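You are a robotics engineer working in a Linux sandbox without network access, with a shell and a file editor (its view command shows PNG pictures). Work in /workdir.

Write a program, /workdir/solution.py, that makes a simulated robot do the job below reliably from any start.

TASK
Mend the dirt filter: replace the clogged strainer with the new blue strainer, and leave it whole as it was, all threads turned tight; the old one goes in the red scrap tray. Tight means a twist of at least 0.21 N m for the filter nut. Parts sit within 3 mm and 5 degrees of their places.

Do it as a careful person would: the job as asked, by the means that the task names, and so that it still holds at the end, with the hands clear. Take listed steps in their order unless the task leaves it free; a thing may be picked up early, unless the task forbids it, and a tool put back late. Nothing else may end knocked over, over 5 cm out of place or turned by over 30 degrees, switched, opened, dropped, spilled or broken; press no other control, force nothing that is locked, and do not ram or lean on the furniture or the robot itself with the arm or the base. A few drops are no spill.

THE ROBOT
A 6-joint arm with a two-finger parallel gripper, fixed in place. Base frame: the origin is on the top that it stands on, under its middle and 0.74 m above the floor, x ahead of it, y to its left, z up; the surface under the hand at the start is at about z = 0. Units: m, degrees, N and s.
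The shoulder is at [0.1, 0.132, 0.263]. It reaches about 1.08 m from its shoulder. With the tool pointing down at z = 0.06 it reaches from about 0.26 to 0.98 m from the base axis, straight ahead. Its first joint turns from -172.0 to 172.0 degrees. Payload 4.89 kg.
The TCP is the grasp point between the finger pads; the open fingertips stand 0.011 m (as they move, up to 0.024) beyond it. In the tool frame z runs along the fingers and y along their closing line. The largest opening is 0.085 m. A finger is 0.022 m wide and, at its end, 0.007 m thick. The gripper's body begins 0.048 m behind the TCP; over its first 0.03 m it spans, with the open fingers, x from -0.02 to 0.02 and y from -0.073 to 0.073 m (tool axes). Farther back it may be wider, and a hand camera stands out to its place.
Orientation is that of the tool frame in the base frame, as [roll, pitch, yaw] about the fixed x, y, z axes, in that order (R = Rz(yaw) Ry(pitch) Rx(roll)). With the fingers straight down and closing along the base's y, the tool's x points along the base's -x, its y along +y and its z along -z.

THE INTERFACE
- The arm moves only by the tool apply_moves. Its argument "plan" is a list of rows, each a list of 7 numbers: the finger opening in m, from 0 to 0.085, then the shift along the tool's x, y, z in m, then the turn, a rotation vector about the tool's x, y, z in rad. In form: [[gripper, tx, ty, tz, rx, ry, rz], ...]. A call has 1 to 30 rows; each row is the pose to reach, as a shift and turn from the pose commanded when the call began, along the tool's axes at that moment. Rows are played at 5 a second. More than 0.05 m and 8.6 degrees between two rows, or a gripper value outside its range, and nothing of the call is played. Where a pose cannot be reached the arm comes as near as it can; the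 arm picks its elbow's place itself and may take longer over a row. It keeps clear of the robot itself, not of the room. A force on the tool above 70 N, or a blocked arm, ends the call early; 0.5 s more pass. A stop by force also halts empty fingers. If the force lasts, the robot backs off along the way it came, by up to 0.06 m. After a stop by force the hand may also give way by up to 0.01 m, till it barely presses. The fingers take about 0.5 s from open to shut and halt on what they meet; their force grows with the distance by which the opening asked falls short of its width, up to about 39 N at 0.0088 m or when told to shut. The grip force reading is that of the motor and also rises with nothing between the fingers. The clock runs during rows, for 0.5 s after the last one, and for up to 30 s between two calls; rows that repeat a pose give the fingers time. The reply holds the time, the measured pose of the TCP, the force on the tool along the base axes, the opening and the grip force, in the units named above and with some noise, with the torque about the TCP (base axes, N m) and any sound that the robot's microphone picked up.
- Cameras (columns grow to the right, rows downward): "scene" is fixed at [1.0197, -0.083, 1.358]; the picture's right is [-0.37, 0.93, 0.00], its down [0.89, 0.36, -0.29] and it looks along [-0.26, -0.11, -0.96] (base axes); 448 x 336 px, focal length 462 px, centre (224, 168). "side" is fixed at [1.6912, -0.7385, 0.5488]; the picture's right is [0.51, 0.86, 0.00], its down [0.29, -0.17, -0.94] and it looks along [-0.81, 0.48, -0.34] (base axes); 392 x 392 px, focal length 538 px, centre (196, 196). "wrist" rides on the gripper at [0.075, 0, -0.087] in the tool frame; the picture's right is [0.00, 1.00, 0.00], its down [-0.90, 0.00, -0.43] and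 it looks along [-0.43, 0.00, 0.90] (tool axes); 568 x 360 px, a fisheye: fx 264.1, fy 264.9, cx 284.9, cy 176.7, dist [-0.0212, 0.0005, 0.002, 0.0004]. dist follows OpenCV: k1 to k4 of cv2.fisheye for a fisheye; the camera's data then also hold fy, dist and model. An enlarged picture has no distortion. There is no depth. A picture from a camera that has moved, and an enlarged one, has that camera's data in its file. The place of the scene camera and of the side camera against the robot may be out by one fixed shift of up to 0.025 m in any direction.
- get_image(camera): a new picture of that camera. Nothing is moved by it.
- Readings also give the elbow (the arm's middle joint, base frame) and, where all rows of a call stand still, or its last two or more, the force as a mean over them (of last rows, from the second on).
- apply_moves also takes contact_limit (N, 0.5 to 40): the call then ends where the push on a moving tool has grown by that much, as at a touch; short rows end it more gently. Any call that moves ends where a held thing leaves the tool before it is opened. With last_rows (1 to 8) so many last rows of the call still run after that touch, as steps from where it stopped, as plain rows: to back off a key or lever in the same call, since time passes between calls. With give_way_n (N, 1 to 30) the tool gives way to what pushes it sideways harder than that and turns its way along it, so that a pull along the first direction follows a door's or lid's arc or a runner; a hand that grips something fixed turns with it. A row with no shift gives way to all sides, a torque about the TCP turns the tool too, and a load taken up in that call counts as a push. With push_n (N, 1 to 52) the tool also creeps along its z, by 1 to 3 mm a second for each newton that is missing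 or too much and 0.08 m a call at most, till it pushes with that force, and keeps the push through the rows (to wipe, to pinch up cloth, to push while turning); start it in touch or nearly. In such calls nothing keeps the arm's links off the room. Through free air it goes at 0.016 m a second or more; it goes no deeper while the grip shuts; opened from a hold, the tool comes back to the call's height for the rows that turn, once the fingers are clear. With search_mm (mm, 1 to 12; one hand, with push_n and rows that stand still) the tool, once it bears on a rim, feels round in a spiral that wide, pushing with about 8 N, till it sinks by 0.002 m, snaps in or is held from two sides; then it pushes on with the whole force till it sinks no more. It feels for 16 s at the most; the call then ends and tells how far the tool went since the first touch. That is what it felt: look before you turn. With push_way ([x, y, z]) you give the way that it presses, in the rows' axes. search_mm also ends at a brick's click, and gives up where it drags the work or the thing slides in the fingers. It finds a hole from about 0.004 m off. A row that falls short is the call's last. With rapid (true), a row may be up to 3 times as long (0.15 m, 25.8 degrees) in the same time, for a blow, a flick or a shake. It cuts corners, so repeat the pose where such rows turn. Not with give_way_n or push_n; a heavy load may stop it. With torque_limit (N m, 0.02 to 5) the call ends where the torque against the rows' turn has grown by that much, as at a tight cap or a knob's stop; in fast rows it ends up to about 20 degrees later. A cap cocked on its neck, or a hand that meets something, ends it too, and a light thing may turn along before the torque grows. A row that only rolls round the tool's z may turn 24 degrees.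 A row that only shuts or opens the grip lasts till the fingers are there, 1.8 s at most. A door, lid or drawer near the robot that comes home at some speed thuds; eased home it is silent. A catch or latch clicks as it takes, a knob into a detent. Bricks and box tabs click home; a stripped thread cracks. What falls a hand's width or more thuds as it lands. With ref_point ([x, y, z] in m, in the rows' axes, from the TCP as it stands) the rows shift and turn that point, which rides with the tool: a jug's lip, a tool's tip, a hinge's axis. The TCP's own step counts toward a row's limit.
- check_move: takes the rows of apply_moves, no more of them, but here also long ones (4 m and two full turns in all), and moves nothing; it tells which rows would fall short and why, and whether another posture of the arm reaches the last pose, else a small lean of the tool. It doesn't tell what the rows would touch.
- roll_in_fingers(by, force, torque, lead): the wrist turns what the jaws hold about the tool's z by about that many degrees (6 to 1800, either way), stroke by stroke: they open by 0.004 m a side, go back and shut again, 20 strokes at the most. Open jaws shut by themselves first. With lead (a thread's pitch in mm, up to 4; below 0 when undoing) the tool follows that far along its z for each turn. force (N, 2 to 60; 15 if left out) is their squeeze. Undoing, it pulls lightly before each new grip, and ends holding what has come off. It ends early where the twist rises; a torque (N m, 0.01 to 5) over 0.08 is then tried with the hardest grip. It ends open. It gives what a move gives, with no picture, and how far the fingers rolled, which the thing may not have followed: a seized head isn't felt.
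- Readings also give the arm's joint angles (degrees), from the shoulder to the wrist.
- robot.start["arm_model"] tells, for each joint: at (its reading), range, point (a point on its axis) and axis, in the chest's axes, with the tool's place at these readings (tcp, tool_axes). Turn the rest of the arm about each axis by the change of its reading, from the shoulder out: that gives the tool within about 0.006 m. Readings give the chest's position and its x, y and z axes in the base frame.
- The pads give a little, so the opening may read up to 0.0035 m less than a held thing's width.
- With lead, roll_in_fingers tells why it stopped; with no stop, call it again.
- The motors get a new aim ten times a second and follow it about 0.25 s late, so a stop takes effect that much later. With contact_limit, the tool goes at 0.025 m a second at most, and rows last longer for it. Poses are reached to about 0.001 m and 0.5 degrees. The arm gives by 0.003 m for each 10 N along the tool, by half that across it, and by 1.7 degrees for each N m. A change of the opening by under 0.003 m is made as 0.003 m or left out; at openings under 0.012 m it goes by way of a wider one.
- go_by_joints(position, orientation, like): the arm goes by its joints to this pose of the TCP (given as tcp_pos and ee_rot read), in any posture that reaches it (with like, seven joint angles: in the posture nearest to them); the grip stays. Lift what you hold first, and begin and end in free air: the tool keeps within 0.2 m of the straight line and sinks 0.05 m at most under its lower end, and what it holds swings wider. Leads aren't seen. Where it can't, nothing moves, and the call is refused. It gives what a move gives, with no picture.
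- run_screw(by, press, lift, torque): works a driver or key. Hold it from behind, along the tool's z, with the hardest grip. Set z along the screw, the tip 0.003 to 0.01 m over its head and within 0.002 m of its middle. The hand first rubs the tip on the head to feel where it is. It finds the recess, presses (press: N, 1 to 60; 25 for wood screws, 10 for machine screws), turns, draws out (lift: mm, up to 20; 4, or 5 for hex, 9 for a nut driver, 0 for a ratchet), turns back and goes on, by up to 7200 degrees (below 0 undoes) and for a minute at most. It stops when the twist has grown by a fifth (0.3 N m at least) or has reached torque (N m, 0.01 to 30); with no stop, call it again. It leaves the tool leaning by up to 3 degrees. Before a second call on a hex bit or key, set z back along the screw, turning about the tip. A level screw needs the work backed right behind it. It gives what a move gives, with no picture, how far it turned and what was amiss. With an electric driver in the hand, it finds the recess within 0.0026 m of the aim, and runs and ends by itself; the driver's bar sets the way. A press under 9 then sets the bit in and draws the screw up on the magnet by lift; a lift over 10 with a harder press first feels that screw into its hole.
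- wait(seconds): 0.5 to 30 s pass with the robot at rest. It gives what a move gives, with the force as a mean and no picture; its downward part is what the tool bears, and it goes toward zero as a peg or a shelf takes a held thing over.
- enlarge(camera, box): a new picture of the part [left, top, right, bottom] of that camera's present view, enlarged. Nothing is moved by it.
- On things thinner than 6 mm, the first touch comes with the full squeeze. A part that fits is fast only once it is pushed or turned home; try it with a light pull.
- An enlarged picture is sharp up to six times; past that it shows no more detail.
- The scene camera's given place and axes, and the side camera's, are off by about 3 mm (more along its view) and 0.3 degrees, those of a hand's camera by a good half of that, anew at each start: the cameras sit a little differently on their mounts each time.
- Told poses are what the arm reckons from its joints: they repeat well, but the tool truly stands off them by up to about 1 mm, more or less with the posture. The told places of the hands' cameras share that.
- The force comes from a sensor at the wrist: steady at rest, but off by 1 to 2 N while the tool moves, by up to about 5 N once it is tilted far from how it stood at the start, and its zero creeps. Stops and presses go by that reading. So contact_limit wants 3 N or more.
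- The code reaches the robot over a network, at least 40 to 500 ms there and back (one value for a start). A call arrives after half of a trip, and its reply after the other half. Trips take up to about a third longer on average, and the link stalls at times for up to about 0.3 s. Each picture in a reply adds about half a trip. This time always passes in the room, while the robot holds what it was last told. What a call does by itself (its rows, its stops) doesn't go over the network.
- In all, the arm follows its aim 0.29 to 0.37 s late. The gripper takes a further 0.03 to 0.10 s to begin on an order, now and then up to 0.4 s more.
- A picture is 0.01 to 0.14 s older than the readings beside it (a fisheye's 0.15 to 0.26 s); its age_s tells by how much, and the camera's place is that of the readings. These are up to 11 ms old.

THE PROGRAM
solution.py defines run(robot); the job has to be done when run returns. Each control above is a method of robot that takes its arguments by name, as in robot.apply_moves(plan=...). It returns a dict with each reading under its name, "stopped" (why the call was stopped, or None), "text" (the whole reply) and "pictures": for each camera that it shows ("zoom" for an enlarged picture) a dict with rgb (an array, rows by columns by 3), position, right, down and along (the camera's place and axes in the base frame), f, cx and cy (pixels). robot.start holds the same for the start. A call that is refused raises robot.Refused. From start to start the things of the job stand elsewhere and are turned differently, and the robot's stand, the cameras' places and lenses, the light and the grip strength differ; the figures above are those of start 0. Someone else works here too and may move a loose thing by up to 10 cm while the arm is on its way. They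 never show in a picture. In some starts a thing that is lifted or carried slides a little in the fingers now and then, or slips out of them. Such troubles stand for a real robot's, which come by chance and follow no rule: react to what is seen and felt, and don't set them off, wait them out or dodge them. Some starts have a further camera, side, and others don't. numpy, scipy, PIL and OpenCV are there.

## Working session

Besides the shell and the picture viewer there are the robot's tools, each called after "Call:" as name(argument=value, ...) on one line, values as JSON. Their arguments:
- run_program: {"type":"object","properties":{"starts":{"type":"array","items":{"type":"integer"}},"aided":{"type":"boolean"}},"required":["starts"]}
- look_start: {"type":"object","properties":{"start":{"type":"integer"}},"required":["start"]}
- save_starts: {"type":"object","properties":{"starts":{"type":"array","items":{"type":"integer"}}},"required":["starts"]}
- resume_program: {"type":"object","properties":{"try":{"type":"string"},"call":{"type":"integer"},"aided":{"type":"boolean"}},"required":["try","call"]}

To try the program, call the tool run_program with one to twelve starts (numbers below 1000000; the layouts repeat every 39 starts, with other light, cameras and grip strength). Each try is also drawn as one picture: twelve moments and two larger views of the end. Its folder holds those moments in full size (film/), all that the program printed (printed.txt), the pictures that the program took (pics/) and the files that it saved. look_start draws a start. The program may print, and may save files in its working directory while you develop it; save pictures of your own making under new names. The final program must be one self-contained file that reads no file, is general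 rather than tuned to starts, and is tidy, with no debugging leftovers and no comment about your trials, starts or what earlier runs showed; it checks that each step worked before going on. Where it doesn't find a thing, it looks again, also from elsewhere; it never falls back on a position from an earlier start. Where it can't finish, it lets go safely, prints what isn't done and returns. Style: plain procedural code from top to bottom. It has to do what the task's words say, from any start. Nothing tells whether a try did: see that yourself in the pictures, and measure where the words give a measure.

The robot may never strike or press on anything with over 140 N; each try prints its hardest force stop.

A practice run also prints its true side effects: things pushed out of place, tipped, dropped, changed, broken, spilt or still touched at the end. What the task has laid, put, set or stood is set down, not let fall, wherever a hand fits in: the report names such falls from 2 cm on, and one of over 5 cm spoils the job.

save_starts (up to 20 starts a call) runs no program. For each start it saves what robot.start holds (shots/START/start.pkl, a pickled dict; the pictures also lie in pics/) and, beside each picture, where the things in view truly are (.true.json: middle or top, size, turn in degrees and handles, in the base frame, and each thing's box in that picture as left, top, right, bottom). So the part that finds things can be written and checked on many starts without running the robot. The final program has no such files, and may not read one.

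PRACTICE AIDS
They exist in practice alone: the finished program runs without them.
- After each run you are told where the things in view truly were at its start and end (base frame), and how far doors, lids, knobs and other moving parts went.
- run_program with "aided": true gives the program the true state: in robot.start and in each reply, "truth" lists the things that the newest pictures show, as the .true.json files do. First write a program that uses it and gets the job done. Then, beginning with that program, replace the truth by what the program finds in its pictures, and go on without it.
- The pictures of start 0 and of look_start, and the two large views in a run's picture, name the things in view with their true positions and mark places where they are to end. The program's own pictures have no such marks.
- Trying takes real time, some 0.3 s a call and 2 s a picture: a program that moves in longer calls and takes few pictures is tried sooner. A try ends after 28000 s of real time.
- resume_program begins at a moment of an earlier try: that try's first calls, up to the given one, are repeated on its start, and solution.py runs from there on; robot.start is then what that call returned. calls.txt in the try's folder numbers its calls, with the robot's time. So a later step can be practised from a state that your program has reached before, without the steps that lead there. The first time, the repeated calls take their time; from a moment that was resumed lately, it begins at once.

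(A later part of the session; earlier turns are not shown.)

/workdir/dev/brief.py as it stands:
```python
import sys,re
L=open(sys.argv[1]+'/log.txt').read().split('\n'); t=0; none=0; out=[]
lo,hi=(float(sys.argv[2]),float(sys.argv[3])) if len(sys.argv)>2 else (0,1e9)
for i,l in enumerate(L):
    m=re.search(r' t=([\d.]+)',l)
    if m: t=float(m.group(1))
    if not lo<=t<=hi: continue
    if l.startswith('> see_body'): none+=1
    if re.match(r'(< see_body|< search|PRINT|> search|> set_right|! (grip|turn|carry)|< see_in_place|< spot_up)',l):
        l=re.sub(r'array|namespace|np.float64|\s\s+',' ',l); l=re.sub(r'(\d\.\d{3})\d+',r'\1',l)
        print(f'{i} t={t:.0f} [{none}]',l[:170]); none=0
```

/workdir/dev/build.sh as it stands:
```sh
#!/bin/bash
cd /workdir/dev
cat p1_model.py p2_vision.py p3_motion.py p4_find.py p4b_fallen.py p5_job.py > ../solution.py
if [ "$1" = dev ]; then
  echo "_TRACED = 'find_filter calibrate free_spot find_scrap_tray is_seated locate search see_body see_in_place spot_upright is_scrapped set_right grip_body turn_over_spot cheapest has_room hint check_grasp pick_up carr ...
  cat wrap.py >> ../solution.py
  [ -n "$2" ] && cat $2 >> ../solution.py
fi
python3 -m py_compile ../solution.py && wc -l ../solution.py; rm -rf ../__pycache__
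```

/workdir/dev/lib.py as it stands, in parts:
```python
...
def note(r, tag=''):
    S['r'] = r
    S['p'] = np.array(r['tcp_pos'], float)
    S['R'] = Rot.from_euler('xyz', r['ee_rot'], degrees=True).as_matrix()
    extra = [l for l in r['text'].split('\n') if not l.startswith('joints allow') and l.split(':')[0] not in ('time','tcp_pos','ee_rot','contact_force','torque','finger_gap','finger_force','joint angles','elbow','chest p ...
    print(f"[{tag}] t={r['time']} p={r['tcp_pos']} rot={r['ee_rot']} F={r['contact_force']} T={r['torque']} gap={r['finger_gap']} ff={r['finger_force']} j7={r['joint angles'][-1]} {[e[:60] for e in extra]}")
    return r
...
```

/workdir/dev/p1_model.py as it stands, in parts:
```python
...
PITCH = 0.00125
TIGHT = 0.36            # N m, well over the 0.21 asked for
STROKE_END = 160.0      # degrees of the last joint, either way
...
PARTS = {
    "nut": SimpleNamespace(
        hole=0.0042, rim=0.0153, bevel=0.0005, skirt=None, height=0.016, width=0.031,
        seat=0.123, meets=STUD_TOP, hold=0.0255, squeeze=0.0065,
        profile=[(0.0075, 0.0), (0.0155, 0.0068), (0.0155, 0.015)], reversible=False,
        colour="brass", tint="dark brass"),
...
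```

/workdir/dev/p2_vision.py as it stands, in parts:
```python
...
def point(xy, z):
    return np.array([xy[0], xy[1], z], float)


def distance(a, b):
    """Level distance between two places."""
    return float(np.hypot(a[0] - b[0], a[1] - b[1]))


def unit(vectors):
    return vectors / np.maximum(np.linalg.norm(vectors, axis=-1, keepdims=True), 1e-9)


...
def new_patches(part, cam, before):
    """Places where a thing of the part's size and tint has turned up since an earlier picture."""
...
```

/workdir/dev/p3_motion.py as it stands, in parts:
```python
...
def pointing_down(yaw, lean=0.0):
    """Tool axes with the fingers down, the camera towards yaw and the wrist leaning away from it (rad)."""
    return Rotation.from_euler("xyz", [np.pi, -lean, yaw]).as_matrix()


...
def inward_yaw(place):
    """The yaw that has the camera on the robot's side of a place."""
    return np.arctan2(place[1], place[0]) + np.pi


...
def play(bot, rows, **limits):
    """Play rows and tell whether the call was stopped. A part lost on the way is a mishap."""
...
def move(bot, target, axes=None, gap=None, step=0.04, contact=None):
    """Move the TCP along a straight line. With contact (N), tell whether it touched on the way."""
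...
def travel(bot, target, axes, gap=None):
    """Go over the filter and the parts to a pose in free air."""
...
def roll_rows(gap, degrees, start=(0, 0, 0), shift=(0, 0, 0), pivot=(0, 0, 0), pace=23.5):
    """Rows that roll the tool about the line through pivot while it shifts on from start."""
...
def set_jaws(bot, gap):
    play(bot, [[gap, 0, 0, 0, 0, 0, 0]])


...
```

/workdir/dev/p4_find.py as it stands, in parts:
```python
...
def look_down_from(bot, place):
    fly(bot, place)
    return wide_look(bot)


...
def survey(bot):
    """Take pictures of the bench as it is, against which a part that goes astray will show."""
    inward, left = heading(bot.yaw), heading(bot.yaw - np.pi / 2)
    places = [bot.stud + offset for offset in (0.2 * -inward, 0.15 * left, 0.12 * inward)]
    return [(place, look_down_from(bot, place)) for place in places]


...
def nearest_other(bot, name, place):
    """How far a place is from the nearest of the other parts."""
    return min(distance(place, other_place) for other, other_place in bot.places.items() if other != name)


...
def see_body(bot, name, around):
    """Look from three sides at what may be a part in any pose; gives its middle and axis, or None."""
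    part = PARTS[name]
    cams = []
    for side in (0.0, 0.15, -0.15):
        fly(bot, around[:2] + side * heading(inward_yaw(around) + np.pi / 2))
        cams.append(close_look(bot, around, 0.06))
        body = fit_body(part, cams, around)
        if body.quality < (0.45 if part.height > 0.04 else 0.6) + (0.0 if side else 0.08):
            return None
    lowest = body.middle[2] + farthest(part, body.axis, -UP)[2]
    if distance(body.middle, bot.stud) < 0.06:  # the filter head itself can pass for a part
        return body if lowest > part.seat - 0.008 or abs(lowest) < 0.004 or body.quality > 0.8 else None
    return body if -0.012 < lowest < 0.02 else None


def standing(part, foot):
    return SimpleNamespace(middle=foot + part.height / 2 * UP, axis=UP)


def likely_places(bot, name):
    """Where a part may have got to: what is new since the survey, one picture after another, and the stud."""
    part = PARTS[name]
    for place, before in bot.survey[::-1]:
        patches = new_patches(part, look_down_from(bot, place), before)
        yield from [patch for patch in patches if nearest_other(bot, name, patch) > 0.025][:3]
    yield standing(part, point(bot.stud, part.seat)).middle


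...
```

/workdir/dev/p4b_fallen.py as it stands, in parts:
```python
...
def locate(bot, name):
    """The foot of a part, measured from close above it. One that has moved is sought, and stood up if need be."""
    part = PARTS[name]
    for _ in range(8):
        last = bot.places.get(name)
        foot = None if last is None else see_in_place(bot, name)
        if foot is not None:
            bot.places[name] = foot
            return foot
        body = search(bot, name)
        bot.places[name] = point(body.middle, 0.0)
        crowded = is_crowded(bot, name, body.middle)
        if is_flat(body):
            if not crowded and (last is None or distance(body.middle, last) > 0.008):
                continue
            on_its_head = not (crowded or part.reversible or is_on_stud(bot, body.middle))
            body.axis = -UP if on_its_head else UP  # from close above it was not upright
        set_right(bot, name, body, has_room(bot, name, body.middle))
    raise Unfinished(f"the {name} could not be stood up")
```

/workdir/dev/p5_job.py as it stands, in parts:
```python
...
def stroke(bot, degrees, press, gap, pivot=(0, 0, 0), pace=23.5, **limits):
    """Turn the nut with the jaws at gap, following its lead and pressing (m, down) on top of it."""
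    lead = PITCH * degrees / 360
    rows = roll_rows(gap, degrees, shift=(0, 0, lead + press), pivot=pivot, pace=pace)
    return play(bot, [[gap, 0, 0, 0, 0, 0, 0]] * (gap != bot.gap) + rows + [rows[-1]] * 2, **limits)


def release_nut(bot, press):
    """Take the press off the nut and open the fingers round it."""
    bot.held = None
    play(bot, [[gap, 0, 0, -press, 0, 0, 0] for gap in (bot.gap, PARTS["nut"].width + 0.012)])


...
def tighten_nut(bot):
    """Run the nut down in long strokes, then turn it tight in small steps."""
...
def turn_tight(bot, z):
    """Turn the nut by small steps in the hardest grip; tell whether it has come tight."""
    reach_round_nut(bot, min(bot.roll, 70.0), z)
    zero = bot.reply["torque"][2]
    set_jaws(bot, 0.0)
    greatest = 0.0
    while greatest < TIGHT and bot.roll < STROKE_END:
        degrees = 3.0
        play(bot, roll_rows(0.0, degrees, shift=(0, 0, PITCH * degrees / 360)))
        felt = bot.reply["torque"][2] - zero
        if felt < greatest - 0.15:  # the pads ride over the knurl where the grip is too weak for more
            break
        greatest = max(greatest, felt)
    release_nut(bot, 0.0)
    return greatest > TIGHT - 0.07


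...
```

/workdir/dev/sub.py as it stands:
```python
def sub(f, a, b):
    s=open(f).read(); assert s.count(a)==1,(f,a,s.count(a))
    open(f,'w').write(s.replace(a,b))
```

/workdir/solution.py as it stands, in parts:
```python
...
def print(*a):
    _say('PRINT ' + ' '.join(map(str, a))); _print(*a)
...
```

Call:
run_program(starts=[15,45,51,78,79,80,81,82,83,84,96,97], aided=true)

```text
start 15: the program ran to its end; ended at 724 s after 498 calls; force stops 0; side effects: none; picture: runs/019_start15/film.png
truly, at the start (base frame, m): filter head middle [0.23, -0.523, 0.066], turned 116.0 degrees; blue strainer middle [0.019, -0.411, 0.027], turned 137.0 degrees; filter bowl middle [0.23, -0.523, 0.08], turned 116.0 degrees; seal collar middle [0.23, -0.523, 0.118], turned 116.0 degrees; filter nut middle [0.23, -0.523, 0.131], turned 116.0 degrees; scrap top [0.505, -0.769, 0.004], turned 137.0 degrees
truly, at the end (base frame, m): filter head middle [0.23, -0.522, 0.066], turned 116.0 degrees; blue strainer middle [0.23, -0.523, 0.069], turned 137.0 degrees; filter bowl middle [0.23, -0.523, 0.08], turned 116.0 degrees; seal collar middle [0.23, -0.522, 0.118], turned 116.0 degrees; filter nut middle [0.23, -0.522, 0.131], turned -106.0 degrees; clogged strainer middle [0.502, -0.767, 0.027], turned 116.0 degrees; scrap top [0.505, -0.769, 0.004], turned 137.0 degrees; dirt filter leaflet middle [0.062, -0.715, 0.133], turned 143.0 degrees; spares tray middle [0.019, -0.411, 0.007], turned 137.0 degrees
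the nut slipped out of the fingers; trying again
the nut slipped out of the fingers; trying again
the nut slipped out of the fingers; trying again
Done: the blue strainer is in, the nut is tight and the clogged strainer is in the scrap tray.

start 45: the program ran to its end; ended at 544 s after 313 calls; force stops 0; side effects: none; picture: runs/019_start45/film.png
truly, at the start (base frame, m): filter head middle [0.606, 0.001, 0.066], turned 138.0 degrees; blue strainer middle [0.377, 0.043, 0.027], turned 134.0 degrees; filter bowl middle [0.606, 0.001, 0.08], turned 138.0 degrees; seal collar middle [0.606, 0.001, 0.118], turned 138.0 degrees; filter nut middle [0.606, 0.001, 0.131], turned 138.0 degrees; scrap top [0.884, -0.307, 0.004], turned 139.0 degrees; dirt filter leaflet middle [0.343, -0.24, 0.133], turned 145.0 degrees
truly, at the end (base frame, m): filter head middle [0.606, 0.001, 0.066], turned 138.0 degrees; blue strainer middle [0.606, 0.0, 0.069], turned 134.0 degrees; filter bowl middle [0.606, 0.001, 0.08], turned 136.0 degrees; seal collar middle [0.606, 0.001, 0.118], turned 138.0 degrees; filter nut middle [0.606, 0.001, 0.131], turned -164.0 degrees; clogged strainer middle [0.882, -0.306, 0.027], turned 137.0 degrees; scrap top [0.884, -0.307, 0.004], turned 139.0 degrees; spares tray middle [0.377, 0.043, 0.007], turned 134.0 degrees; dirt filter leaflet middle [0.343, -0.24, 0.133], turned 145.0 degrees
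Done: the blue strainer is in, the nut is tight and the clogged strainer is in the scrap tray.

start 51: the program ran to its end; ended at 738 s after 475 calls; force stops 0; side effects: none; picture: runs/019_start51/film.png
truly, at the start (base frame, m): filter head middle [0.267, -0.464, 0.066], turned 127.0 degrees; blue strainer middle [0.067, -0.327, 0.027], turned 123.0 degrees; filter bowl middle [0.267, -0.464, 0.08], turned 127.0 degrees; seal collar middle [0.267, -0.464, 0.118], turned 127.0 degrees; filter nut middle [0.267, -0.464, 0.131], turned 127.0 degrees; scrap top [0.525, -0.74, 0.004], turned 132.0 degrees; dirt filter leaflet middle [-0.028, -0.543, 0.133], turned 143.0 degrees; spares tray middle [0.067, -0.327, 0.007], turned 123.0 degrees
truly, at the end (base frame, m): filter head middle [0.267, -0.464, 0.066], turned 127.0 degrees; blue strainer middle [0.266, -0.465, 0.069], turned 122.0 degrees; filter bowl middle [0.266, -0.465, 0.08], turned 128.0 degrees; seal collar middle [0.267, -0.465, 0.118], turned -166.0 degrees; filter nut middle [0.267, -0.464, 0.131], turned -41.0 degrees; clogged strainer middle [0.526, -0.742, 0.027], turned 127.0 degrees; scrap top [0.526, -0.741, 0.004], turned 132.0 degrees; dirt filter leaflet middle [-0.028, -0.543, 0.133], turned 143.0 degrees; spares tray middle [0.067, -0.327, 0.007], turned 123.0 degrees
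the nut slipped out of the fingers; trying again
the fingers did not close on the seal collar; trying again
Done: the blue strainer is in, the nut is tight and the clogged strainer is in the scrap tray.

start 78: the program ran to its end; ended at 465 s after 312 calls; force stops 0; side effects: none; picture: runs/019_start78/film.png
truly, at the start (base frame, m): filter head middle [0.639, -0.105, 0.066], turned 170.0 degrees; blue strainer middle [0.399, 0.005, 0.027], turned 137.0 degrees; filter bowl middle [0.639, -0.105, 0.08], turned 170.0 degrees; seal collar middle [0.639, -0.105, 0.118], turned 170.0 degrees; filter nut middle [0.639, -0.105, 0.131], turned 170.0 degrees; scrap top [0.847, -0.398, 0.004], turned 134.0 degrees; dirt filter leaflet middle [0.301, -0.273, 0.133], turned 128.0 degrees
truly, at the end (base frame, m): filter head middle [0.639, -0.105, 0.066], turned 170.0 degrees; blue strainer middle [0.639, -0.105, 0.069], turned 136.0 degrees; filter bowl middle [0.639, -0.105, 0.08], turned 170.0 degrees; seal collar middle [0.639, -0.105, 0.118], turned 170.0 degrees; filter nut middle [0.639, -0.105, 0.131], turned -164.0 degrees; clogged strainer middle [0.846, -0.397, 0.027], turned 170.0 degrees; scrap top [0.847, -0.398, 0.004], turned 134.0 degrees; spares tray middle [0.399, 0.005, 0.007], turned 137.0 degrees
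Done: the blue strainer is in, the nut is tight and the clogged strainer is in the scrap tray.

start 79: the program ran to its end; ended at 466 s after 322 calls; force stops 0; side effects: none; picture: runs/019_start79/film.png
truly, at the start (base frame, m): filter head middle [0.607, -0.089, 0.066], turned 133.0 degrees; blue strainer middle [0.368, 0.099, 0.027], turned 144.0 degrees; filter bowl middle [0.607, -0.089, 0.08], turned 133.0 degrees; seal collar middle [0.607, -0.089, 0.118], turned 133.0 degrees; filter nut middle [0.607, -0.089, 0.131], turned 133.0 degrees; scrap top [0.892, -0.276, 0.004], turned 141.0 degrees; dirt filter leaflet middle [0.34, -0.204, 0.133], turned 156.0 degrees; spares tray middle [0.368, 0.099, 0.007], turned 144.0 degrees
truly, at the end (base frame, m): filter head middle [0.607, -0.088, 0.066], turned 133.0 degrees; blue strainer middle [0.608, -0.088, 0.069], turned 144.0 degrees; filter bowl middle [0.608, -0.088, 0.08], turned 126.0 degrees; seal collar middle [0.608, -0.088, 0.118], turned 133.0 degrees; filter nut middle [0.607, -0.088, 0.131], turned -163.0 degrees; clogged strainer middle [0.891, -0.275, 0.027], turned 127.0 degrees; scrap top [0.892, -0.277, 0.004], turned 141.0 degrees; dirt filter leaflet middle [0.34, -0.204, 0.133], turned 156.0 degrees
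the bowl slipped out of the fingers; trying again
Done: the blue strainer is in, the nut is tight and the clogged strainer is in the scrap tray.

start 80: the program ran to its end; ended at 476 s after 315 calls; force stops 0; side effects: none; picture: runs/019_start80/film.png
truly, at the start (base frame, m): filter head middle [0.571, -0.015, 0.066], turned 111.0 degrees; blue strainer middle [0.35, 0.082, 0.027], turned 126.0 degrees; filter bowl middle [0.571, -0.015, 0.08], turned 111.0 degrees; seal collar middle [0.571, -0.015, 0.118], turned 111.0 degrees; filter nut middle [0.571, -0.015, 0.131], turned 111.0 degrees; scrap top [0.815, -0.318, 0.004], turned 134.0 degrees; spares tray middle [0.35, 0.082, 0.007], turned 126.0 degrees
truly, at the end (base frame, m): filter head middle [0.571, -0.015, 0.066], turned 111.0 degrees; blue strainer middle [0.571, -0.015, 0.069], turned 126.0 degrees; filter bowl middle [0.572, -0.015, 0.08], turned 111.0 degrees; seal collar middle [0.571, -0.015, 0.118], turned 111.0 degrees; filter nut middle [0.571, -0.015, 0.131], turned 156.0 degrees; clogged strainer middle [0.813, -0.318, 0.027], turned 111.0 degrees; scrap top [0.815, -0.318, 0.004], turned 134.0 degrees; dirt filter leaflet middle [0.356, -0.233, 0.133], turned 142.0 degrees; spares tray middle [0.35, 0.082, 0.007], turned 126.0 degrees
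Done: the blue strainer is in, the nut is tight and the clogged strainer is in the scrap tray.

start 81: the program ran to its end; ended at 488 s after 328 calls; force stops 0; side effects: none; picture: runs/019_start81/film.png
truly, at the start (base frame, m): filter head middle [0.45, -0.19, 0.066], turned 127.0 degrees; blue strainer middle [0.3, -0.016, 0.027], turned 119.0 degrees; filter bowl middle [0.45, -0.19, 0.08], turned 127.0 degrees; seal collar middle [0.45, -0.19, 0.118], turned 127.0 degrees; filter nut middle [0.45, -0.19, 0.131], turned 127.0 degrees; scrap top [0.711, -0.463, 0.004], turned 129.0 degrees; dirt filter leaflet middle [0.291, -0.394, 0.133], turned 127.0 degrees
truly, at the end (base frame, m): filter head middle [0.45, -0.19, 0.066], turned 127.0 degrees; blue strainer middle [0.45, -0.19, 0.069], turned 120.0 degrees; filter bowl middle [0.451, -0.19, 0.08], turned 127.0 degrees; seal collar middle [0.451, -0.19, 0.118], turned 134.0 degrees; filter nut middle [0.45, -0.19, 0.131], turned 175.0 degrees; clogged strainer middle [0.711, -0.461, 0.027], turned 127.0 degrees; scrap top [0.712, -0.463, 0.004], turned 129.0 degrees; dirt filter leaflet middle [0.291, -0.394, 0.133], turned 127.0 degrees; spares tray middle [0.3, -0.016, 0.007], turned 120.0 degrees
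Done: the blue strainer is in, the nut is tight and the clogged strainer is in the scrap tray.

start 82: the program ran to its end; ended at 513 s after 367 calls; force stops 0; side effects: none; picture: runs/019_start82/film.png
truly, at the start (base frame, m): filter head middle [0.253, -0.534, 0.066], turned 157.0 degrees; blue strainer middle [0.01, -0.355, 0.027], turned 124.0 degrees; filter bowl middle [0.253, -0.534, 0.08], turned 157.0 degrees; seal collar middle [0.253, -0.534, 0.118], turned 157.0 degrees; filter nut middle [0.253, -0.534, 0.131], turned 157.0 degrees; scrap top [0.522, -0.755, 0.004], turned 137.0 degrees; dirt filter leaflet middle [0.092, -0.764, 0.133], turned 130.0 degrees; spares tray middle [0.01, -0.355, 0.007], turned 124.0 degrees
truly, at the end (base frame, m): filter head middle [0.253, -0.534, 0.066], turned 157.0 degrees; blue strainer middle [0.253, -0.534, 0.069], turned 117.0 degrees; filter bowl middle [0.254, -0.534, 0.08], turned 158.0 degrees; seal collar middle [0.253, -0.533, 0.118], turned 156.0 degrees; filter nut middle [0.253, -0.534, 0.131], turned -138.0 degrees; clogged strainer middle [0.52, -0.755, 0.027], turned 158.0 degrees; scrap top [0.522, -0.755, 0.004], turned 137.0 degrees; dirt filter leaflet middle [0.092, -0.764, 0.133], turned 130.0 degrees
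the fingers did not close on the ring magnet; trying again
Done: the blue strainer is in, the nut is tight and the clogged strainer is in the scrap tray.

start 83: the program ran to its end; ended at 708 s after 456 calls; force stops 0; side effects: none; picture: runs/019_start83/film.png
truly, at the start (base frame, m): filter head middle [0.509, 0.0, 0.066], turned 167.0 degrees; blue strainer middle [0.271, 0.114, 0.027], turned 143.0 degrees; filter bowl middle [0.509, 0.0, 0.08], turned 167.0 degrees; seal collar middle [0.509, 0.0, 0.118], turned 167.0 degrees; filter nut middle [0.509, 0.0, 0.131], turned 167.0 degrees; scrap top [0.801, -0.256, 0.004], turned 140.0 degrees; dirt filter leaflet middle [0.327, -0.254, 0.133], turned 127.0 degrees
truly, at the end (base frame, m): filter head middle [0.509, 0.0, 0.066], turned 167.0 degrees; blue strainer middle [0.508, 0.0, 0.069], turned 144.0 degrees; filter bowl middle [0.509, 0.0, 0.08], turned 165.0 degrees; seal collar middle [0.508, 0.0, 0.118], turned 157.0 degrees; filter nut middle [0.509, 0.0, 0.131], turned -159.0 degrees; clogged strainer middle [0.8, -0.254, 0.027], turned -122.0 degrees; scrap top [0.801, -0.256, 0.004], turned 140.0 degrees; dirt filter leaflet middle [0.327, -0.254, 0.133], turned 127.0 degrees; spares tray middle [0.27, 0.115, 0.007], turned 143.0 degrees
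the clogged strainer slipped out of the fingers; trying again
the fingers did not close on the clogged strainer; trying again
the fingers did not close on the clogged strainer; trying again
Done: the blue strainer is in, the nut is tight and the clogged strainer is in the scrap tray.

start 84: the program ran to its end; ended at 490 s after 321 calls; force stops 0; side effects: none; picture: runs/019_start84/film.png
truly, at the start (base frame, m): filter head middle [0.606, 0.001, 0.066], turned 138.0 degrees; blue strainer middle [0.377, 0.043, 0.027], turned 134.0 degrees; filter bowl middle [0.606, 0.001, 0.08], turned 138.0 degrees; seal collar middle [0.606, 0.001, 0.118], turned 138.0 degrees; filter nut middle [0.606, 0.001, 0.131], turned 138.0 degrees; scrap top [0.884, -0.307, 0.004], turned 139.0 degrees; dirt filter leaflet middle [0.343, -0.24, 0.133], turned 145.0 degrees; spares tray middle [0.377, 0.043, 0.007], turned 134.0 degrees
truly, at the end (base frame, m): filter head middle [0.606, 0.001, 0.066], turned 138.0 degrees; blue strainer middle [0.607, 0.001, 0.069], turned 135.0 degrees; filter bowl middle [0.606, 0.001, 0.08], turned 136.0 degrees; seal collar middle [0.606, 0.002, 0.118], turned 137.0 degrees; filter nut middle [0.606, 0.001, 0.131], turned -154.0 degrees; clogged strainer middle [0.883, -0.306, 0.027], turned 137.0 degrees; scrap top [0.884, -0.307, 0.004], turned 139.0 degrees; spares tray middle [0.377, 0.043, 0.007], turned 134.0 degrees; dirt filter leaflet middle [0.343, -0.24, 0.133], turned 145.0 degrees
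Done: the blue strainer is in, the nut is tight and the clogged strainer is in the scrap tray.

start 96: the program ran to its end; ended at 476 s after 319 calls; force stops 0; side effects: none; picture: runs/019_start96/film.png
truly, at the start (base frame, m): filter head middle [0.445, -0.218, 0.066], turned 161.0 degrees; blue strainer middle [0.193, -0.231, 0.027], turned 166.0 degrees; filter bowl middle [0.445, -0.218, 0.08], turned 161.0 degrees; seal collar middle [0.445, -0.218, 0.118], turned 161.0 degrees; filter nut middle [0.445, -0.218, 0.131], turned 161.0 degrees; scrap top [0.838, -0.233, 0.004], turned 174.0 degrees
truly, at the end (base frame, m): filter head middle [0.445, -0.218, 0.066], turned 161.0 degrees; blue strainer middle [0.446, -0.218, 0.069], turned 167.0 degrees; filter bowl middle [0.445, -0.217, 0.08], turned 161.0 degrees; seal collar middle [0.445, -0.217, 0.118], turned 161.0 degrees; filter nut middle [0.445, -0.218, 0.131], turned -143.0 degrees; clogged strainer middle [0.838, -0.233, 0.027], turned 161.0 degrees; scrap top [0.838, -0.233, 0.004], turned 174.0 degrees; dirt filter leaflet middle [0.323, -0.494, 0.133], turned -176.0 degrees; spares tray middle [0.193, -0.231, 0.007], turned 166.0 degrees
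Done: the blue strainer is in, the nut is tight and the clogged strainer is in the scrap tray.

start 97: the program ran to its end; ended at 525 s after 370 calls; force stops 0; side effects: none; picture: runs/019_start97/film.png
truly, at the start (base frame, m): filter head middle [0.611, -0.127, 0.066], turned 116.0 degrees; blue strainer middle [0.362, 0.027, 0.027], turned 148.0 degrees; filter bowl middle [0.611, -0.127, 0.08], turned 116.0 degrees; seal collar middle [0.611, -0.127, 0.118], turned 116.0 degrees; filter nut middle [0.611, -0.127, 0.131], turned 116.0 degrees; scrap top [0.806, -0.422, 0.004], turned 130.0 degrees; dirt filter leaflet middle [0.38, -0.351, 0.133], turned 142.0 degrees; spares tray middle [0.362, 0.027, 0.007], turned 148.0 degrees
truly, at the end (base frame, m): filter head middle [0.611, -0.127, 0.066], turned 116.0 degrees; blue strainer middle [0.612, -0.127, 0.069], turned 150.0 degrees; filter bowl middle [0.612, -0.127, 0.08], turned 118.0 degrees; seal collar middle [0.611, -0.127, 0.118], turned 115.0 degrees; filter nut middle [0.611, -0.127, 0.131], turned 113.0 degrees; clogged strainer middle [0.804, -0.421, 0.027], turned 116.0 degrees; scrap top [0.806, -0.422, 0.004], turned 130.0 degrees; dirt filter leaflet middle [0.38, -0.351, 0.133], turned 142.0 degrees
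the fingers did not close on the nut; trying again
Done: the blue strainer is in, the nut is tight and the clogged strainer is in the scrap tray.
```

```bash
cd /workdir && cp solution.py dev/sol_019.py && mkdir -p dev/bak2 && cp dev/p*.py dev/bak2/ && cat > dev/tq.py <<'E'
import sys,glob,re
for f in sorted(sum((glob.glob(f'/workdir/runs/{r}_*/log.txt') for r in sys.argv[1:]),[])):
    L=open(f).read().split('> turn_tight')
    out=[]
    for s in L[1:]:
        s=s.split('< turn_tight')[0]; out.append(' '.join(re.findall(r'Tz=(\S+)',s)))
    F=max(abs(float(x)) for m in re.findall(r'F=\[([^\]]*)\]',''.join(L)) for x in m.split(','))
    print(f.split('/')[-2],'maxF',F,'|',' || '.join(out))
E
python3 dev/tq.py 016 019; for r in 51 82 83 97; do echo == $r; grep -n -B9 -A9 "PRINT the fingers did not" runs/019_start$r/log.txt | grep -E "enlarge|< locate|! |n=1 |< cheap|< see_body" | cut -c1-190; done
```

```text
016_start10 maxF 8.3 | 0.02 0.03 -0.06 0.12 0.13 0.17 0.23 0.29 0.34 0.4 0.0
016_start14 maxF 8.4 | 0.0 -0.11 0.21 0.45 0.02
016_start15 maxF 1.4 | 
016_start16 maxF 6.6 | 0.01 0.13 0.26 0.3 0.36 0.45 0.02
016_start17 maxF 8.9 | 0.04 0.08 0.2 0.19 0.13 0.08 -0.03 0.01 || 0.04 0.27 0.25 0.4 0.01
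016_start4 maxF 7.9 | 0.11 0.29 0.39 0.01
016_start41 maxF 8.3 | 0.0 -0.06 0.06 0.06 0.09 0.13 0.07 0.14 0.22 0.32 0.18 0.45 -0.01
016_start45 maxF 5.43 | 
016_start47 maxF 8.9 | -0.06 -0.04 0.09 0.09 0.13 0.14 0.17 0.26 0.34 0.42 0.01
016_start48 maxF 9.4 | 0.02 0.21 0.29 0.28 0.39 0.02
016_start51 maxF 5.03 | 
016_start7 maxF 9.3 | 0.02 0.36 -0.01
019_start15 maxF 8.0 | 0.04 0.04 -0.06 -0.09 0.13 0.25 0.3 0.37 0.4 0.04
019_start45 maxF 7.7 | 0.0 -0.05 0.01 -0.03 -0.12 0.32 0.65 0.0
019_start51 maxF 6.89 | 0.0 0.02 0.18 0.21 0.28 0.37 0.02
019_start78 maxF 7.0 | 0.0 -0.15 0.36 0.03
019_start79 maxF 7.9 | -0.02 0.0 0.16 0.18 0.29 0.36 -0.02
019_start80 maxF 7.6 | -0.01 0.01 0.2 0.26 0.3 0.39 -0.01
019_start81 maxF 9.5 | -0.02 0.01 0.1 0.17 0.24 0.29 0.37 -0.02
019_start82 maxF 8.8 | -0.08 0.07 0.08 0.08 0.11 0.14 0.19 0.18 0.32 0.39 0.0
019_start83 maxF 9.1 | 0.0 0.03 0.18 0.27 0.31 0.39 0.0
019_start84 maxF 8.8 | -0.08 -0.01 0.06 0.1 0.13 0.16 0.22 0.26 0.36 0.0
019_start96 maxF 8.9 | 0.01 0.19 0.26 0.18 0.4 -0.01
019_start97 maxF 5.8 | -0.01 0.04 0.06 0.07 0.09 0.08 0.13 0.26 0.27 0.28 0.43 0.01
== 51
572-  #391 enlarge {'camera': 'wrist', 'box': [246, 122, 318, 194]} [('seal collar', [0.424, -0.526, 0.005], 0)]
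575-< locate [ 0.4235 -0.5278 -0.0006] 
576-! pick_up: Mishap the fingers did not close on the seal collar
584-  #396 enlarge {'camera': 'wrist', 'box': [247, 122, 319, 194]} 
== 82
345-  #240 enlarge {'camera': 'wrist', 'box': [237, 114, 328, 205]} 
348-< locate [ 0.5483 -0.5062  0.    ] 
349-! pick_up: Mishap the fingers did not close on the ring magnet
357-  #245 enlarge {'camera': 'wrist', 'box': [237, 113, 328, 204]} 
== 83
282-  #196 t=303.2 n=1 p=[0.6825, 0.0162, 0.047] r=[180.0, 0.1, 124.1] j7=45.0 F=[-0.67, -0.45, 0.38] Tz=0.01 g=0.0536 ff=43.0 
283-  #197 t=304.5 n=1 p=[0.6826, 0.0163, 0.0469] r=[180.0, 0.1, 124.1] j7=45.0 F=[-0.7, -0.44, 0.07] Tz=0.02 g=0.0728 ff=0.0 
284-! grip_body: Mishap the fingers did not close on the clogged strainer
285-! set_right: Mishap the fingers did not close on the clogged strainer
286-! locate: Mishap the fingers did not close on the clogged strainer
325-  #223 t=349.1 n=1 p=[0.6819, 0.0152, 0.0481] r=[-180.0, 0.3, 179.9] j7=-11.0 F=[-0.6, -0.35, 0.45] Tz=0.01 g=0.0532 ff=43.4 
326-  #224 t=350.4 n=1 p=[0.6819, 0.0152, 0.048] r=[-180.0, 0.3, 179.9] j7=-11.0 F=[-0.54, -0.18, 0.17] Tz=0.0 g=0.0732 ff=0.0 
327-! grip_body: Mishap the fingers did not close on the clogged strainer
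328-! set_right: Mishap the fingers did not close on the clogged strainer
329-! locate: Mishap the fingers did not close on the clogged strainer
== 97
459-  #301 enlarge {'camera': 'wrist', 'box': [239, 116, 331, 208]} [('filter nut', [0.682, 0.017, 0.008], 0)]
462-< locate [ 0.6825  0.0169 -0.0008] 
463-! pick_up: Mishap the fingers did not close on the nut
471-  #306 enlarge {'camera': 'wrist', 'box': [238, 114, 330, 206]} 
```

```bash
cd /workdir && python3 dev/brief.py runs/019_start83 | cut -c1-150 | sed -n 8,40p; sed -n 225,262p runs/019_start83/log.txt | cut -c1-170; python3 dev/brief.py runs/019_start15 | grep -v "see_in_place\|spot_up\|< search" | cut -c1-130;  python3 dev/brief.py runs/019_start51 | grep -v "see_in_place\|spot_up\|< search" | cut -c1-130
```

```text
202 t=214 [0] < see_in_place [ 0.651 -0.095 0.000] 
217 t=226 [0] < see_in_place [0.508 0.000 0.046] 
227 t=236 [0] ! carry: Mishap the clogged strainer slipped out of the fingers
229 t=236 [0] PRINT the clogged strainer slipped out of the fingers; trying again
238 t=239 [0] > search ['clogged strainer']
259 t=279 [3] < see_body  (middle= ([0.683 , 0.015, 0.034 ]), axis= ([-0.811 , -0.545, -0.210]), quality=0.572) 
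260 t=279 [0] < search  (middle= ([0.683 , 0.015, 0.034 ]), axis= ([-0.811 , -0.545, -0.210]), quality=0.572) 
263 t=279 [0] > set_right ['clogged strainer']
283 t=304 [0] ! grip_body: Mishap the fingers did not close on the clogged strainer
286 t=304 [0] PRINT the fingers did not close on the clogged strainer; trying again
291 t=307 [0] > search ['clogged strainer']
303 t=326 [1] < see_body  (middle= ([0.681, 0.015, 0.034]), axis= ([-0.004, 0.969, -0.246]), quality=0.456) 
304 t=326 [0] < search  (middle= ([0.681, 0.015, 0.034]), axis= ([-0.004, 0.969, -0.246]), quality=0.456) 
307 t=326 [0] > set_right ['clogged strainer']
326 t=350 [0] ! grip_body: Mishap the fingers did not close on the clogged strainer
329 t=350 [0] PRINT the fingers did not close on the clogged strainer; trying again
334 t=352 [0] > search ['clogged strainer']
358 t=395 [4] < see_body  (middle= ([ 0.691, -0.219, 0.024 ]), axis= ([ 0.008, -0.005, -1. ]), quality=0.817) 
359 t=395 [0] < search  (middle= ([ 0.691, -0.219, 0.024 ]), axis= ([ 0.008, -0.005, -1. ]), quality=0.817) 
366 t=403 [0] < see_in_place [ 0.691 -0.219 0.001] 
392 t=422 [0] < see_in_place [ 0.799 -0.253 0.004] 
398 t=426 [0] > search ['blue strainer']
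407 t=433 [0] < spot_upright [0.269 0.114 0.003] 
408 t=433 [0] < search  (middle= ([0.269, 0.114, 0.026]), axis= ([0., 0., 1.])) 
423 t=445 [0] > search ['blue strainer']
434 t=464 [1] < see_body  (middle= ([0.271, 0.084, 0.025]), axis= ([ 0.003, 0.045, -0.999 ]), quality=0.636) 
435 t=464 [0] < search  (middle= ([0.271, 0.084, 0.025]), axis= ([ 0.003, 0.045, -0.999 ]), quality=0.636) 
451 t=476 [0] < see_in_place [0.271 0.084 0.004] 
483 t=504 [0] < see_in_place [ 0.651 -0.095 0.000] 
515 t=529 [0] < see_in_place [0.682 0.015 0. ] 
547 t=557 [0] < see_in_place [ 0.633 0.1 -0.000] 
579 t=581 [0] < see_in_place [ 0.556 0.153 -0.000] 
648 t=699 [0] < see_in_place [ 0.798 -0.253 0.004] 
> carry [array([ 0.8007, -0.2555,  0.2   ])]
  #153 t=233.7 n=4 p=[0.508, 0.0006, 0.1921] r=[-180.0, 0.1, 180.0] j7=-17.3 F=[-0.2, -0.1, -0.3] Tz=-0.02 g=0.0349 ff=18.8 
  #154 t=236.3 n=13 p=[0.6992, -0.165, 0.1919] r=[179.8, -0.3, -179.5] j7=-26.7 F=[-0.4, 0.2, -0.3] Tz=0.0 g=0.0304 ff=0.1 ['heard: thud', 'stopped in row 9: the held thi
! carry: Mishap the clogged strainer slipped out of the fingers
! put_in_scrap: Mishap the clogged strainer slipped out of the fingers
PRINT the clogged strainer slipped out of the fingers; trying again
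> back_off []
  #155 t=237.4 n=1 p=[0.6992, -0.1649, 0.2094] r=[179.9, -0.1, -179.5] j7=-26.7 F=[-0.6, -0.2, -0.6] Tz=-0.01 g=0.0304 ff=0.0 
> locate ['clogged strainer']
> see_in_place ['clogged strainer']
  #156 check every row is in reach
  #157 t=239.1 n=3 p=[0.6991, -0.1642, 0.1054] r=[179.9, -0.2, -179.5] j7=-26.7 F=[-0.2, 0.1, 0.0] Tz=-0.01 g=0.0596 ff=0.0 
  #159 enlarge {'camera': 'wrist', 'box': [223, 119, 341, 237]} [('clogged strainer', [0.693, -0.22, 0.023], 180)]
    ring None
> search ['clogged strainer']
  #160 t=242.9 n=7 p=[0.6991, -0.1639, 0.36] r=[179.9, 0.0, -180.0] j7=-26.1 F=[0.0, -0.3, -0.5] Tz=-0.03 g=0.0596 ff=0.0 
  #161 t=245.6 n=9 p=[0.3882, 0.0003, 0.3597] r=[-180.0, 0.1, -180.0] j7=-24.1 F=[-0.7, -0.3, 0.4] Tz=0.0 g=0.0853 ff=0.0 
  #163 get_image {'camera': 'wrist'} 
> see_body ['clogged strainer', array([0.73  , 0.0149, 0.0175])]
  #164 t=249.8 n=9 p=[0.7298, 0.0154, 0.3596] r=[-180.0, -0.2, -179.1] j7=-11.1 F=[-0.9, 0.4, -0.1] Tz=-0.02 g=0.0853 ff=0.1 
  #166 enlarge {'camera': 'wrist', 'box': [244, 63, 324, 143]} 
> see_body ['clogged strainer', array([0.5475, 0.0024, 0.0175])]
  #167 t=254.1 n=5 p=[0.547, 0.0023, 0.3597] r=[-179.9, 0.1, -179.6] j7=-16.0 F=[-0.4, -0.4, 0.1] Tz=0.0 g=0.0853 ff=0.1 
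  #169 enlarge {'camera': 'wrist', 'box': [245, 64, 325, 144]} 
  #170 t=258.1 n=4 p=[0.5478, -0.1484, 0.3597] r=[179.8, 0.2, 164.9] j7=-17.2 F=[-0.4, 0.0, 0.0] Tz=-0.02 g=0.0853 ff=0.1 
  #172 enlarge {'camera': 'wrist', 'box': [333, 45, 408, 120]} 
  #173 t=263.7 n=8 p=[0.5466, 0.1527, 0.3595] r=[-179.8, 0.0, -164.5] j7=-13.2 F=[-0.3, 0.1, -0.3] Tz=-0.02 g=0.0853 ff=0.1 
  #175 enlarge {'camera': 'wrist', 'box': [160, 46, 235, 121]} 
> see_body ['clogged strainer', array([ 0.6875, -0.0126,  0.0175])]
  #176 t=269.6 n=6 p=[0.6882, -0.0133, 0.36] r=[179.9, -0.1, 179.0] j7=-12.6 F=[0.6, 0.1, 0.5] Tz=-0.02 g=0.0853 ff=0.0 
  #178 enlarge {'camera': 'wrist', 'box': [245, 63, 325, 143]} 
  #179 t=273.5 n=4 p=[0.6848, -0.1626, 0.3598] r=[179.6, 0.0, 166.7] j7=-13.4 F=[-0.6, 0.2, -0.6] Tz=-0.01 g=0.0853 ff=0.1 
  #181 enlarge {'camera': 'wrist', 'box': [333, 50, 408, 125]} 
  #182 t=278.9 n=8 p=[0.6901, 0.138, 0.3595] r=[-179.7, 0.1, -168.9] j7=-10.7 F=[-0.7, -0.4, -0.7] Tz=-0.01 g=0.0853 ff=0.0 
  #184 enlarge {'camera': 'wrist', 'box': [160, 50, 235, 125]} 
< see_body namespace(middle=array([0.683 , 0.0157, 0.034 ]), axis=array([-0.811 , -0.5457, -0.2108]), quality=0.5724360942840576) 
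< search namespace(middle=array([0.683 , 0.0157, 0.034 ]), axis=array([-0.811 , -0.5457, -0.2108]), quality=0.5724360942840576) 
> has_room ['clogged strainer', array([0.683 , 0.0157, 0.034 ])]
69 t=112 [0] ! carry: Mishap the nut slipped out of the fingers
71 t=112 [0] PRINT the nut slipped out of the fingers; trying again
80 t=114 [0] > search ['nut']
91 t=130 [1] < see_body  (middle= ([ 0.280, -0.459, 0.005]), axis= ([0.396, 0.091, 0.913]), quality=0.881) 
95 t=130 [0] > set_right ['nut']
121 t=164 [0] ! turn_over_spot: Mishap the nut slipped out of the fingers
124 t=164 [0] PRINT the nut slipped out of the fingers; trying again
133 t=166 [0] > search ['nut']
144 t=183 [1] < see_body  (middle= ([ 0.282, -0.442, 0.005]), axis= ([0.242, 0.306, 0.920]), quality=0.815) 
148 t=183 [0] > set_right ['nut']
187 t=224 [0] > search ['nut']
198 t=241 [1] < see_body  (middle= ([ 0.380, -0.462, 0.011]), axis= ([-0.328, -0.290, -0.898]), quality=0.811) 
202 t=241 [0] > set_right ['nut']
218 t=263 [0] ! turn_over_spot: Mishap the nut slipped out of the fingers
221 t=263 [0] PRINT the nut slipped out of the fingers; trying again
230 t=268 [0] > search ['nut']
241 t=286 [1] < see_body  (middle= ([ 0.380, -0.461, 0.010]), axis= ([-0.288 , -0.221 , -0.931]), quality=0.831) 
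249 t=294 [0] > search ['nut']
260 t=312 [1] < see_body  (middle= ([ 0.379, -0.461, 0.011]), axis= ([-0.000, -0.336, -0.941]), quality=0.775) 
264 t=312 [0] > set_right ['nut']
294 t=346 [0] > search ['nut']
305 t=363 [1] < see_body  (middle= ([ 0.384, -0.458, 0.015]), axis= ([ 0.646, -0.760, 0.059]), quality=0.911) 
309 t=363 [0] > set_right ['nut']
504 t=500 [0] > search ['blue strainer']
736 t=724 [0] PRINT Done: the blue strainer is in, the nut is tight and the clogged strainer is in the scrap tray.
80 t=123 [0] PRINT the nut slipped out of the fingers; trying again
89 t=127 [0] > search ['nut']
100 t=145 [1] < see_body  (middle= ([ 0.344, -0.283 , 0.008]), axis= ([-0.405, -0.148, -0.901]), quality=0.891) 
108 t=153 [0] > search ['nut']
119 t=171 [1] < see_body  (middle= ([ 0.344, -0.282, 0.008]), axis= ([-0.400, -0.157, -0.902]), quality=0.883) 
123 t=171 [0] > set_right ['nut']
167 t=226 [0] > search ['nut']
178 t=246 [1] < see_body  (middle= ([ 0.404, -0.384, 0.014 ]), axis= ([-0.973, 0.199, -0.114]), quality=0.881) 
182 t=246 [0] > set_right ['nut']
379 t=402 [0] > search ['blue strainer']
517 t=518 [0] > search ['seal collar']
528 t=537 [1] < see_body  (middle= ([ 0.358 , -0.460, 0.003]), axis= ([ 0.079, -0.062, -0.994]), quality=0.884) 
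532 t=537 [0] > set_right ['seal collar']
576 t=584 [0] PRINT the fingers did not close on the seal collar; trying again
696 t=738 [0] PRINT Done: the blue strainer is in, the nut is tight and the clogged strainer is in the scrap tray.
```

```bash
cd /workdir/dev && python3 - <<'E'
from sub import sub
sub('p4_find.py','''    return body if -0.012 < lowest < 0.02 else None
''','''    return body if -0.012 < lowest < 0.02 and nearest_other(bot, name, body.middle) > 0.018 else None
''')
sub('p4_find.py','''    for place, before in bot.survey[::-1]:
        patches = new_patches(part, look_down_from(bot, place), before)
        yield from [patch for patch in patches if nearest_other(bot, name, patch) > 0.025][:3]
    yield standing(part, point(bot.stud, part.seat)).middle
''','''    others = np.array([standing(PARTS[other], foot).middle for other, foot in bot.places.items() if other != name])
    doubtful = []
    for place, before in sorted(bot.survey, key=lambda view: distance(view[0], bot.places[name])):
        cam = look_down_from(bot, place)
        eye = cam["position"]
        for patch in new_patches(part, cam, before)[:5]:
            if np.linalg.norm(np.cross(others - eye, unit(patch - eye)), axis=1).min() > 0.04:
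                yield patch
            else:  # another part stands in that line of sight
                doubtful.append(patch)
    yield standing(part, point(bot.stud, part.seat)).middle
    yield from doubtful
''')
sub('p4b_fallen.py','for _ in range(8):','for _ in range(10):')
E
./build.sh
cat > x5.py <<'E'
def _run(robot):
    bot = SimpleNamespace(robot=robot, gap=0.085, held=None, places={}, column=np.array([0.06, 0]))
    note(bot, robot.start); bot.aim, bot.aim_axes = bot.tcp, bot.axes
    bot.stud = np.array(_STUD)
    nut = PARTS['nut']
    travel(bot, point(bot.stud, 0.18), pointing_down(inward_yaw(bot.stud)), gap=0.045)
    move(bot, point(bot.stud, 0.17))
    move(bot, point(bot.stud, nut.seat + nut.hold), step=0.005, contact=6)
    set_jaws(bot, 0.0)
    out = [bot.reply['torque'][2]]
    for k in range(30):
        play(bot, roll_rows(0.0, -1.0))
        a = bot.reply['torque'][2]
        note(bot, robot.wait(seconds=0.5))
        out.append((a, bot.reply['torque'][2]))
    print(out)
    release_nut(bot, 0.0)
E
grep "> carry" ../runs/019_start78/log.txt | tail -1; tail -2 ../runs/019_start78/calls.txt | cut -c1-200
```

```text
1308 ../solution.py
> carry [array([ 0.6394, -0.1058])]
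311 463.1 s apply_moves
312 465.4 s apply_moves
```

```bash
cd /workdir/dev && (echo "_STUD=[0.6394,-0.1058]"; cat x5.py) > /tmp/x.py && ./build.sh dev /tmp/x.py
```

```text
1403 ../solution.py
```

Call:
resume_program(try="019_start78", call=312, aided=true)

```text
start 78: the program ran to its end; ended at 537 s after 65 calls; force stops 0; side effects: none; picture: runs/020_start78/film.png
truly, at the start (base frame, m): filter head middle [0.639, -0.105, 0.066], turned 170.0 degrees; blue strainer middle [0.399, 0.005, 0.027], turned 137.0 degrees; filter bowl middle [0.639, -0.105, 0.08], turned 170.0 degrees; seal collar middle [0.639, -0.105, 0.118], turned 170.0 degrees; filter nut middle [0.639, -0.105, 0.131], turned 170.0 degrees; scrap top [0.847, -0.398, 0.004], turned 134.0 degrees; dirt filter leaflet middle [0.301, -0.273, 0.133], turned 128.0 degrees
truly, at the end (base frame, m): filter head middle [0.639, -0.105, 0.066], turned 170.0 degrees; blue strainer middle [0.639, -0.105, 0.069], turned 136.0 degrees; filter bowl middle [0.639, -0.105, 0.08], turned 170.0 degrees; seal collar middle [0.639, -0.105, 0.119], turned 170.0 degrees; filter nut middle [0.639, -0.105, 0.131], turned -137.0 degrees; clogged strainer middle [0.846, -0.397, 0.027], turned 170.0 degrees; scrap top [0.847, -0.398, 0.004], turned 134.0 degrees; spares tray middle [0.399, 0.005, 0.007], turned 137.0 degrees; dirt filter leaflet middle [0.301, -0.273, 0.133], turned 128.0 degrees; red scrap tray middle [0.847, -0.398, 0.015], turned 134.0 degrees
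[0.18, (0.02, 0.19), (0.1, 0.15), (-0.25, 0.07), (-0.15, 0.07), (-0.21, 0.02), (-0.21, -0.15), (-0.16, 0.0), (-0.16, -0.1), (-0.08, -0.13), (-0.08, 0.05), (-0.07, -0.09), (-0.09, -0.09), (-0.09, -0.08), (-0.04, 0.07), (-0.07, -0.07), (-0.04, 0.08), (-0.06, 0.05), (-0.04, -0.05), (0.05, 0.03), (0.04, 0.03), (-0.02, -0.03), (0.0, 0.08), (0.07, 0.02), (0.05, 0.07), (0.04, 0.02), (-0.02, 0.05), (0.02, 0.02), (-0.01, 0.0), (-0.01, 0.0), (-0.01, -0.01)]
```

```bash
cd /workdir/dev && python3 - <<'E'
from sub import sub
sub('p5_job.py','''    greatest = 0.0
    while greatest < TIGHT and bot.roll < STROKE_END:
        degrees = 3.0
        play(bot, roll_rows(0.0, degrees, shift=(0, 0, PITCH * degrees / 360)))
        felt = bot.reply["torque"][2] - zero
''','''    degrees, readings, greatest = 3.0, [0.0], 0.0
    while greatest < TIGHT and bot.roll < STROKE_END:
        play(bot, roll_rows(0.0, degrees, shift=(0, 0, PITCH * degrees / 360)))
        readings.append(bot.reply["torque"][2] - zero)
        felt = np.mean(readings[-2:])  # a single reading jitters
''')
sub('p1_model.py','TIGHT = 0.36 ','TIGHT = 0.38 ')
E
cat > x5.py <<'E'
def _run(robot):
    bot = SimpleNamespace(robot=robot, gap=0.085, held=None, places={}, column=np.array([0.06, 0]))
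    note(bot, robot.start); bot.aim, bot.aim_axes = bot.tcp, bot.axes
    bot.stud = np.array(_STUD)
    nut = PARTS['nut']
    def angle():
        return [t for t in robot.get_image(camera='wrist')['truth'] if t['name'] == 'filter nut'][0]['yaw']
    travel(bot, point(bot.stud, 0.18), pointing_down(inward_yaw(bot.stud)), gap=0.045)
    move(bot, point(bot.stud, 0.17))
    move(bot, point(bot.stud, nut.seat + nut.hold), step=0.005, contact=6)
    print('start', angle())
    for rep in range(4):
        stroke(bot, -100 - 7 * rep, 0.0, 0.0)
        release_nut(bot, 0.0)
        bot.places['nut'] = point(bot.stud, nut.seat + 0.0004)
        tighten_nut(bot)
        print('tight', angle())
        set_jaws(bot, 0.0)
        out = [bot.reply['torque'][2]]
        for k in range(14):
            play(bot, roll_rows(0.0, -2.0))
            out.append(bot.reply['torque'][2])
        print(out, angle())
        release_nut(bot, 0.0)
E
(echo "_STUD=[0.6394,-0.1058]"; cat x5.py) > /tmp/x.py && ./build.sh dev /tmp/x.py
```

```text
1410 ../solution.py
```

Call:
resume_program(try="019_start78", call=312, aided=true)

```text
start 78: the program ran to its end; ended at 606 s after 119 calls; force stops 0; side effects: none; picture: runs/021_start78/film.png
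truly, at the start (base frame, m): filter head middle [0.639, -0.105, 0.066], turned 170.0 degrees; blue strainer middle [0.399, 0.005, 0.027], turned 137.0 degrees; filter bowl middle [0.639, -0.105, 0.08], turned 170.0 degrees; seal collar middle [0.639, -0.105, 0.118], turned 170.0 degrees; filter nut middle [0.639, -0.105, 0.131], turned 170.0 degrees; scrap top [0.847, -0.398, 0.004], turned 134.0 degrees; dirt filter leaflet middle [0.301, -0.273, 0.133], turned 128.0 degrees
truly, at the end (base frame, m): filter head middle [0.639, -0.105, 0.066], turned 170.0 degrees; filter bowl middle [0.639, -0.105, 0.08], turned 170.0 degrees; seal collar middle [0.639, -0.105, 0.118], turned 169.0 degrees; filter nut middle [0.639, -0.105, 0.131], turned -150.0 degrees; clogged strainer middle [0.846, -0.397, 0.027], turned 170.0 degrees; scrap top [0.847, -0.398, 0.004], turned 134.0 degrees; spares tray middle [0.399, 0.005, 0.007], turned 137.0 degrees; dirt filter leaflet middle [0.301, -0.273, 0.133], turned 128.0 degrees; red scrap tray middle [0.847, -0.398, 0.015], turned 134.0 degrees
start -164.0
tight -167.0
[0.03, -0.31, -0.23, -0.22, -0.14, -0.16, -0.1, -0.11, -0.08, -0.05, -0.05, -0.04, -0.02, 0.02, 0.0] -141.0
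tight -167.0
[0.15, -0.05, -0.01, 0.04, 0.14, 0.15, -0.2, -0.33, -0.22, -0.23, -0.17, -0.13, -0.06, -0.1, -0.09] -152.0
tight -169.0
[0.03, 0.04, 0.12, 0.13, -0.17, -0.39, -0.35, -0.29, -0.24, -0.21, -0.15, -0.09, -0.12, -0.09, -0.07] -151.0
tight -170.0
[0.18, 0.06, 0.15, -0.1, -0.3, -0.27, -0.26, -0.27, -0.19, -0.13, -0.13, -0.12, -0.12, -0.04, -0.04] -150.0
```

```bash
cd /workdir && python3 dev/tq.py 021
```

```text
021_start78 maxF 4.9 | 0.0 0.19 0.31 0.38 0.45 0.03 || 0.08 0.27 0.39 0.43 0.03 || 0.0 0.11 0.44 0.4 0.02 || 0.02 0.08 0.43 0.51 0.0
```

```bash
cd /workdir; dev/build.sh dev
```

```text
1385 ../solution.py
```

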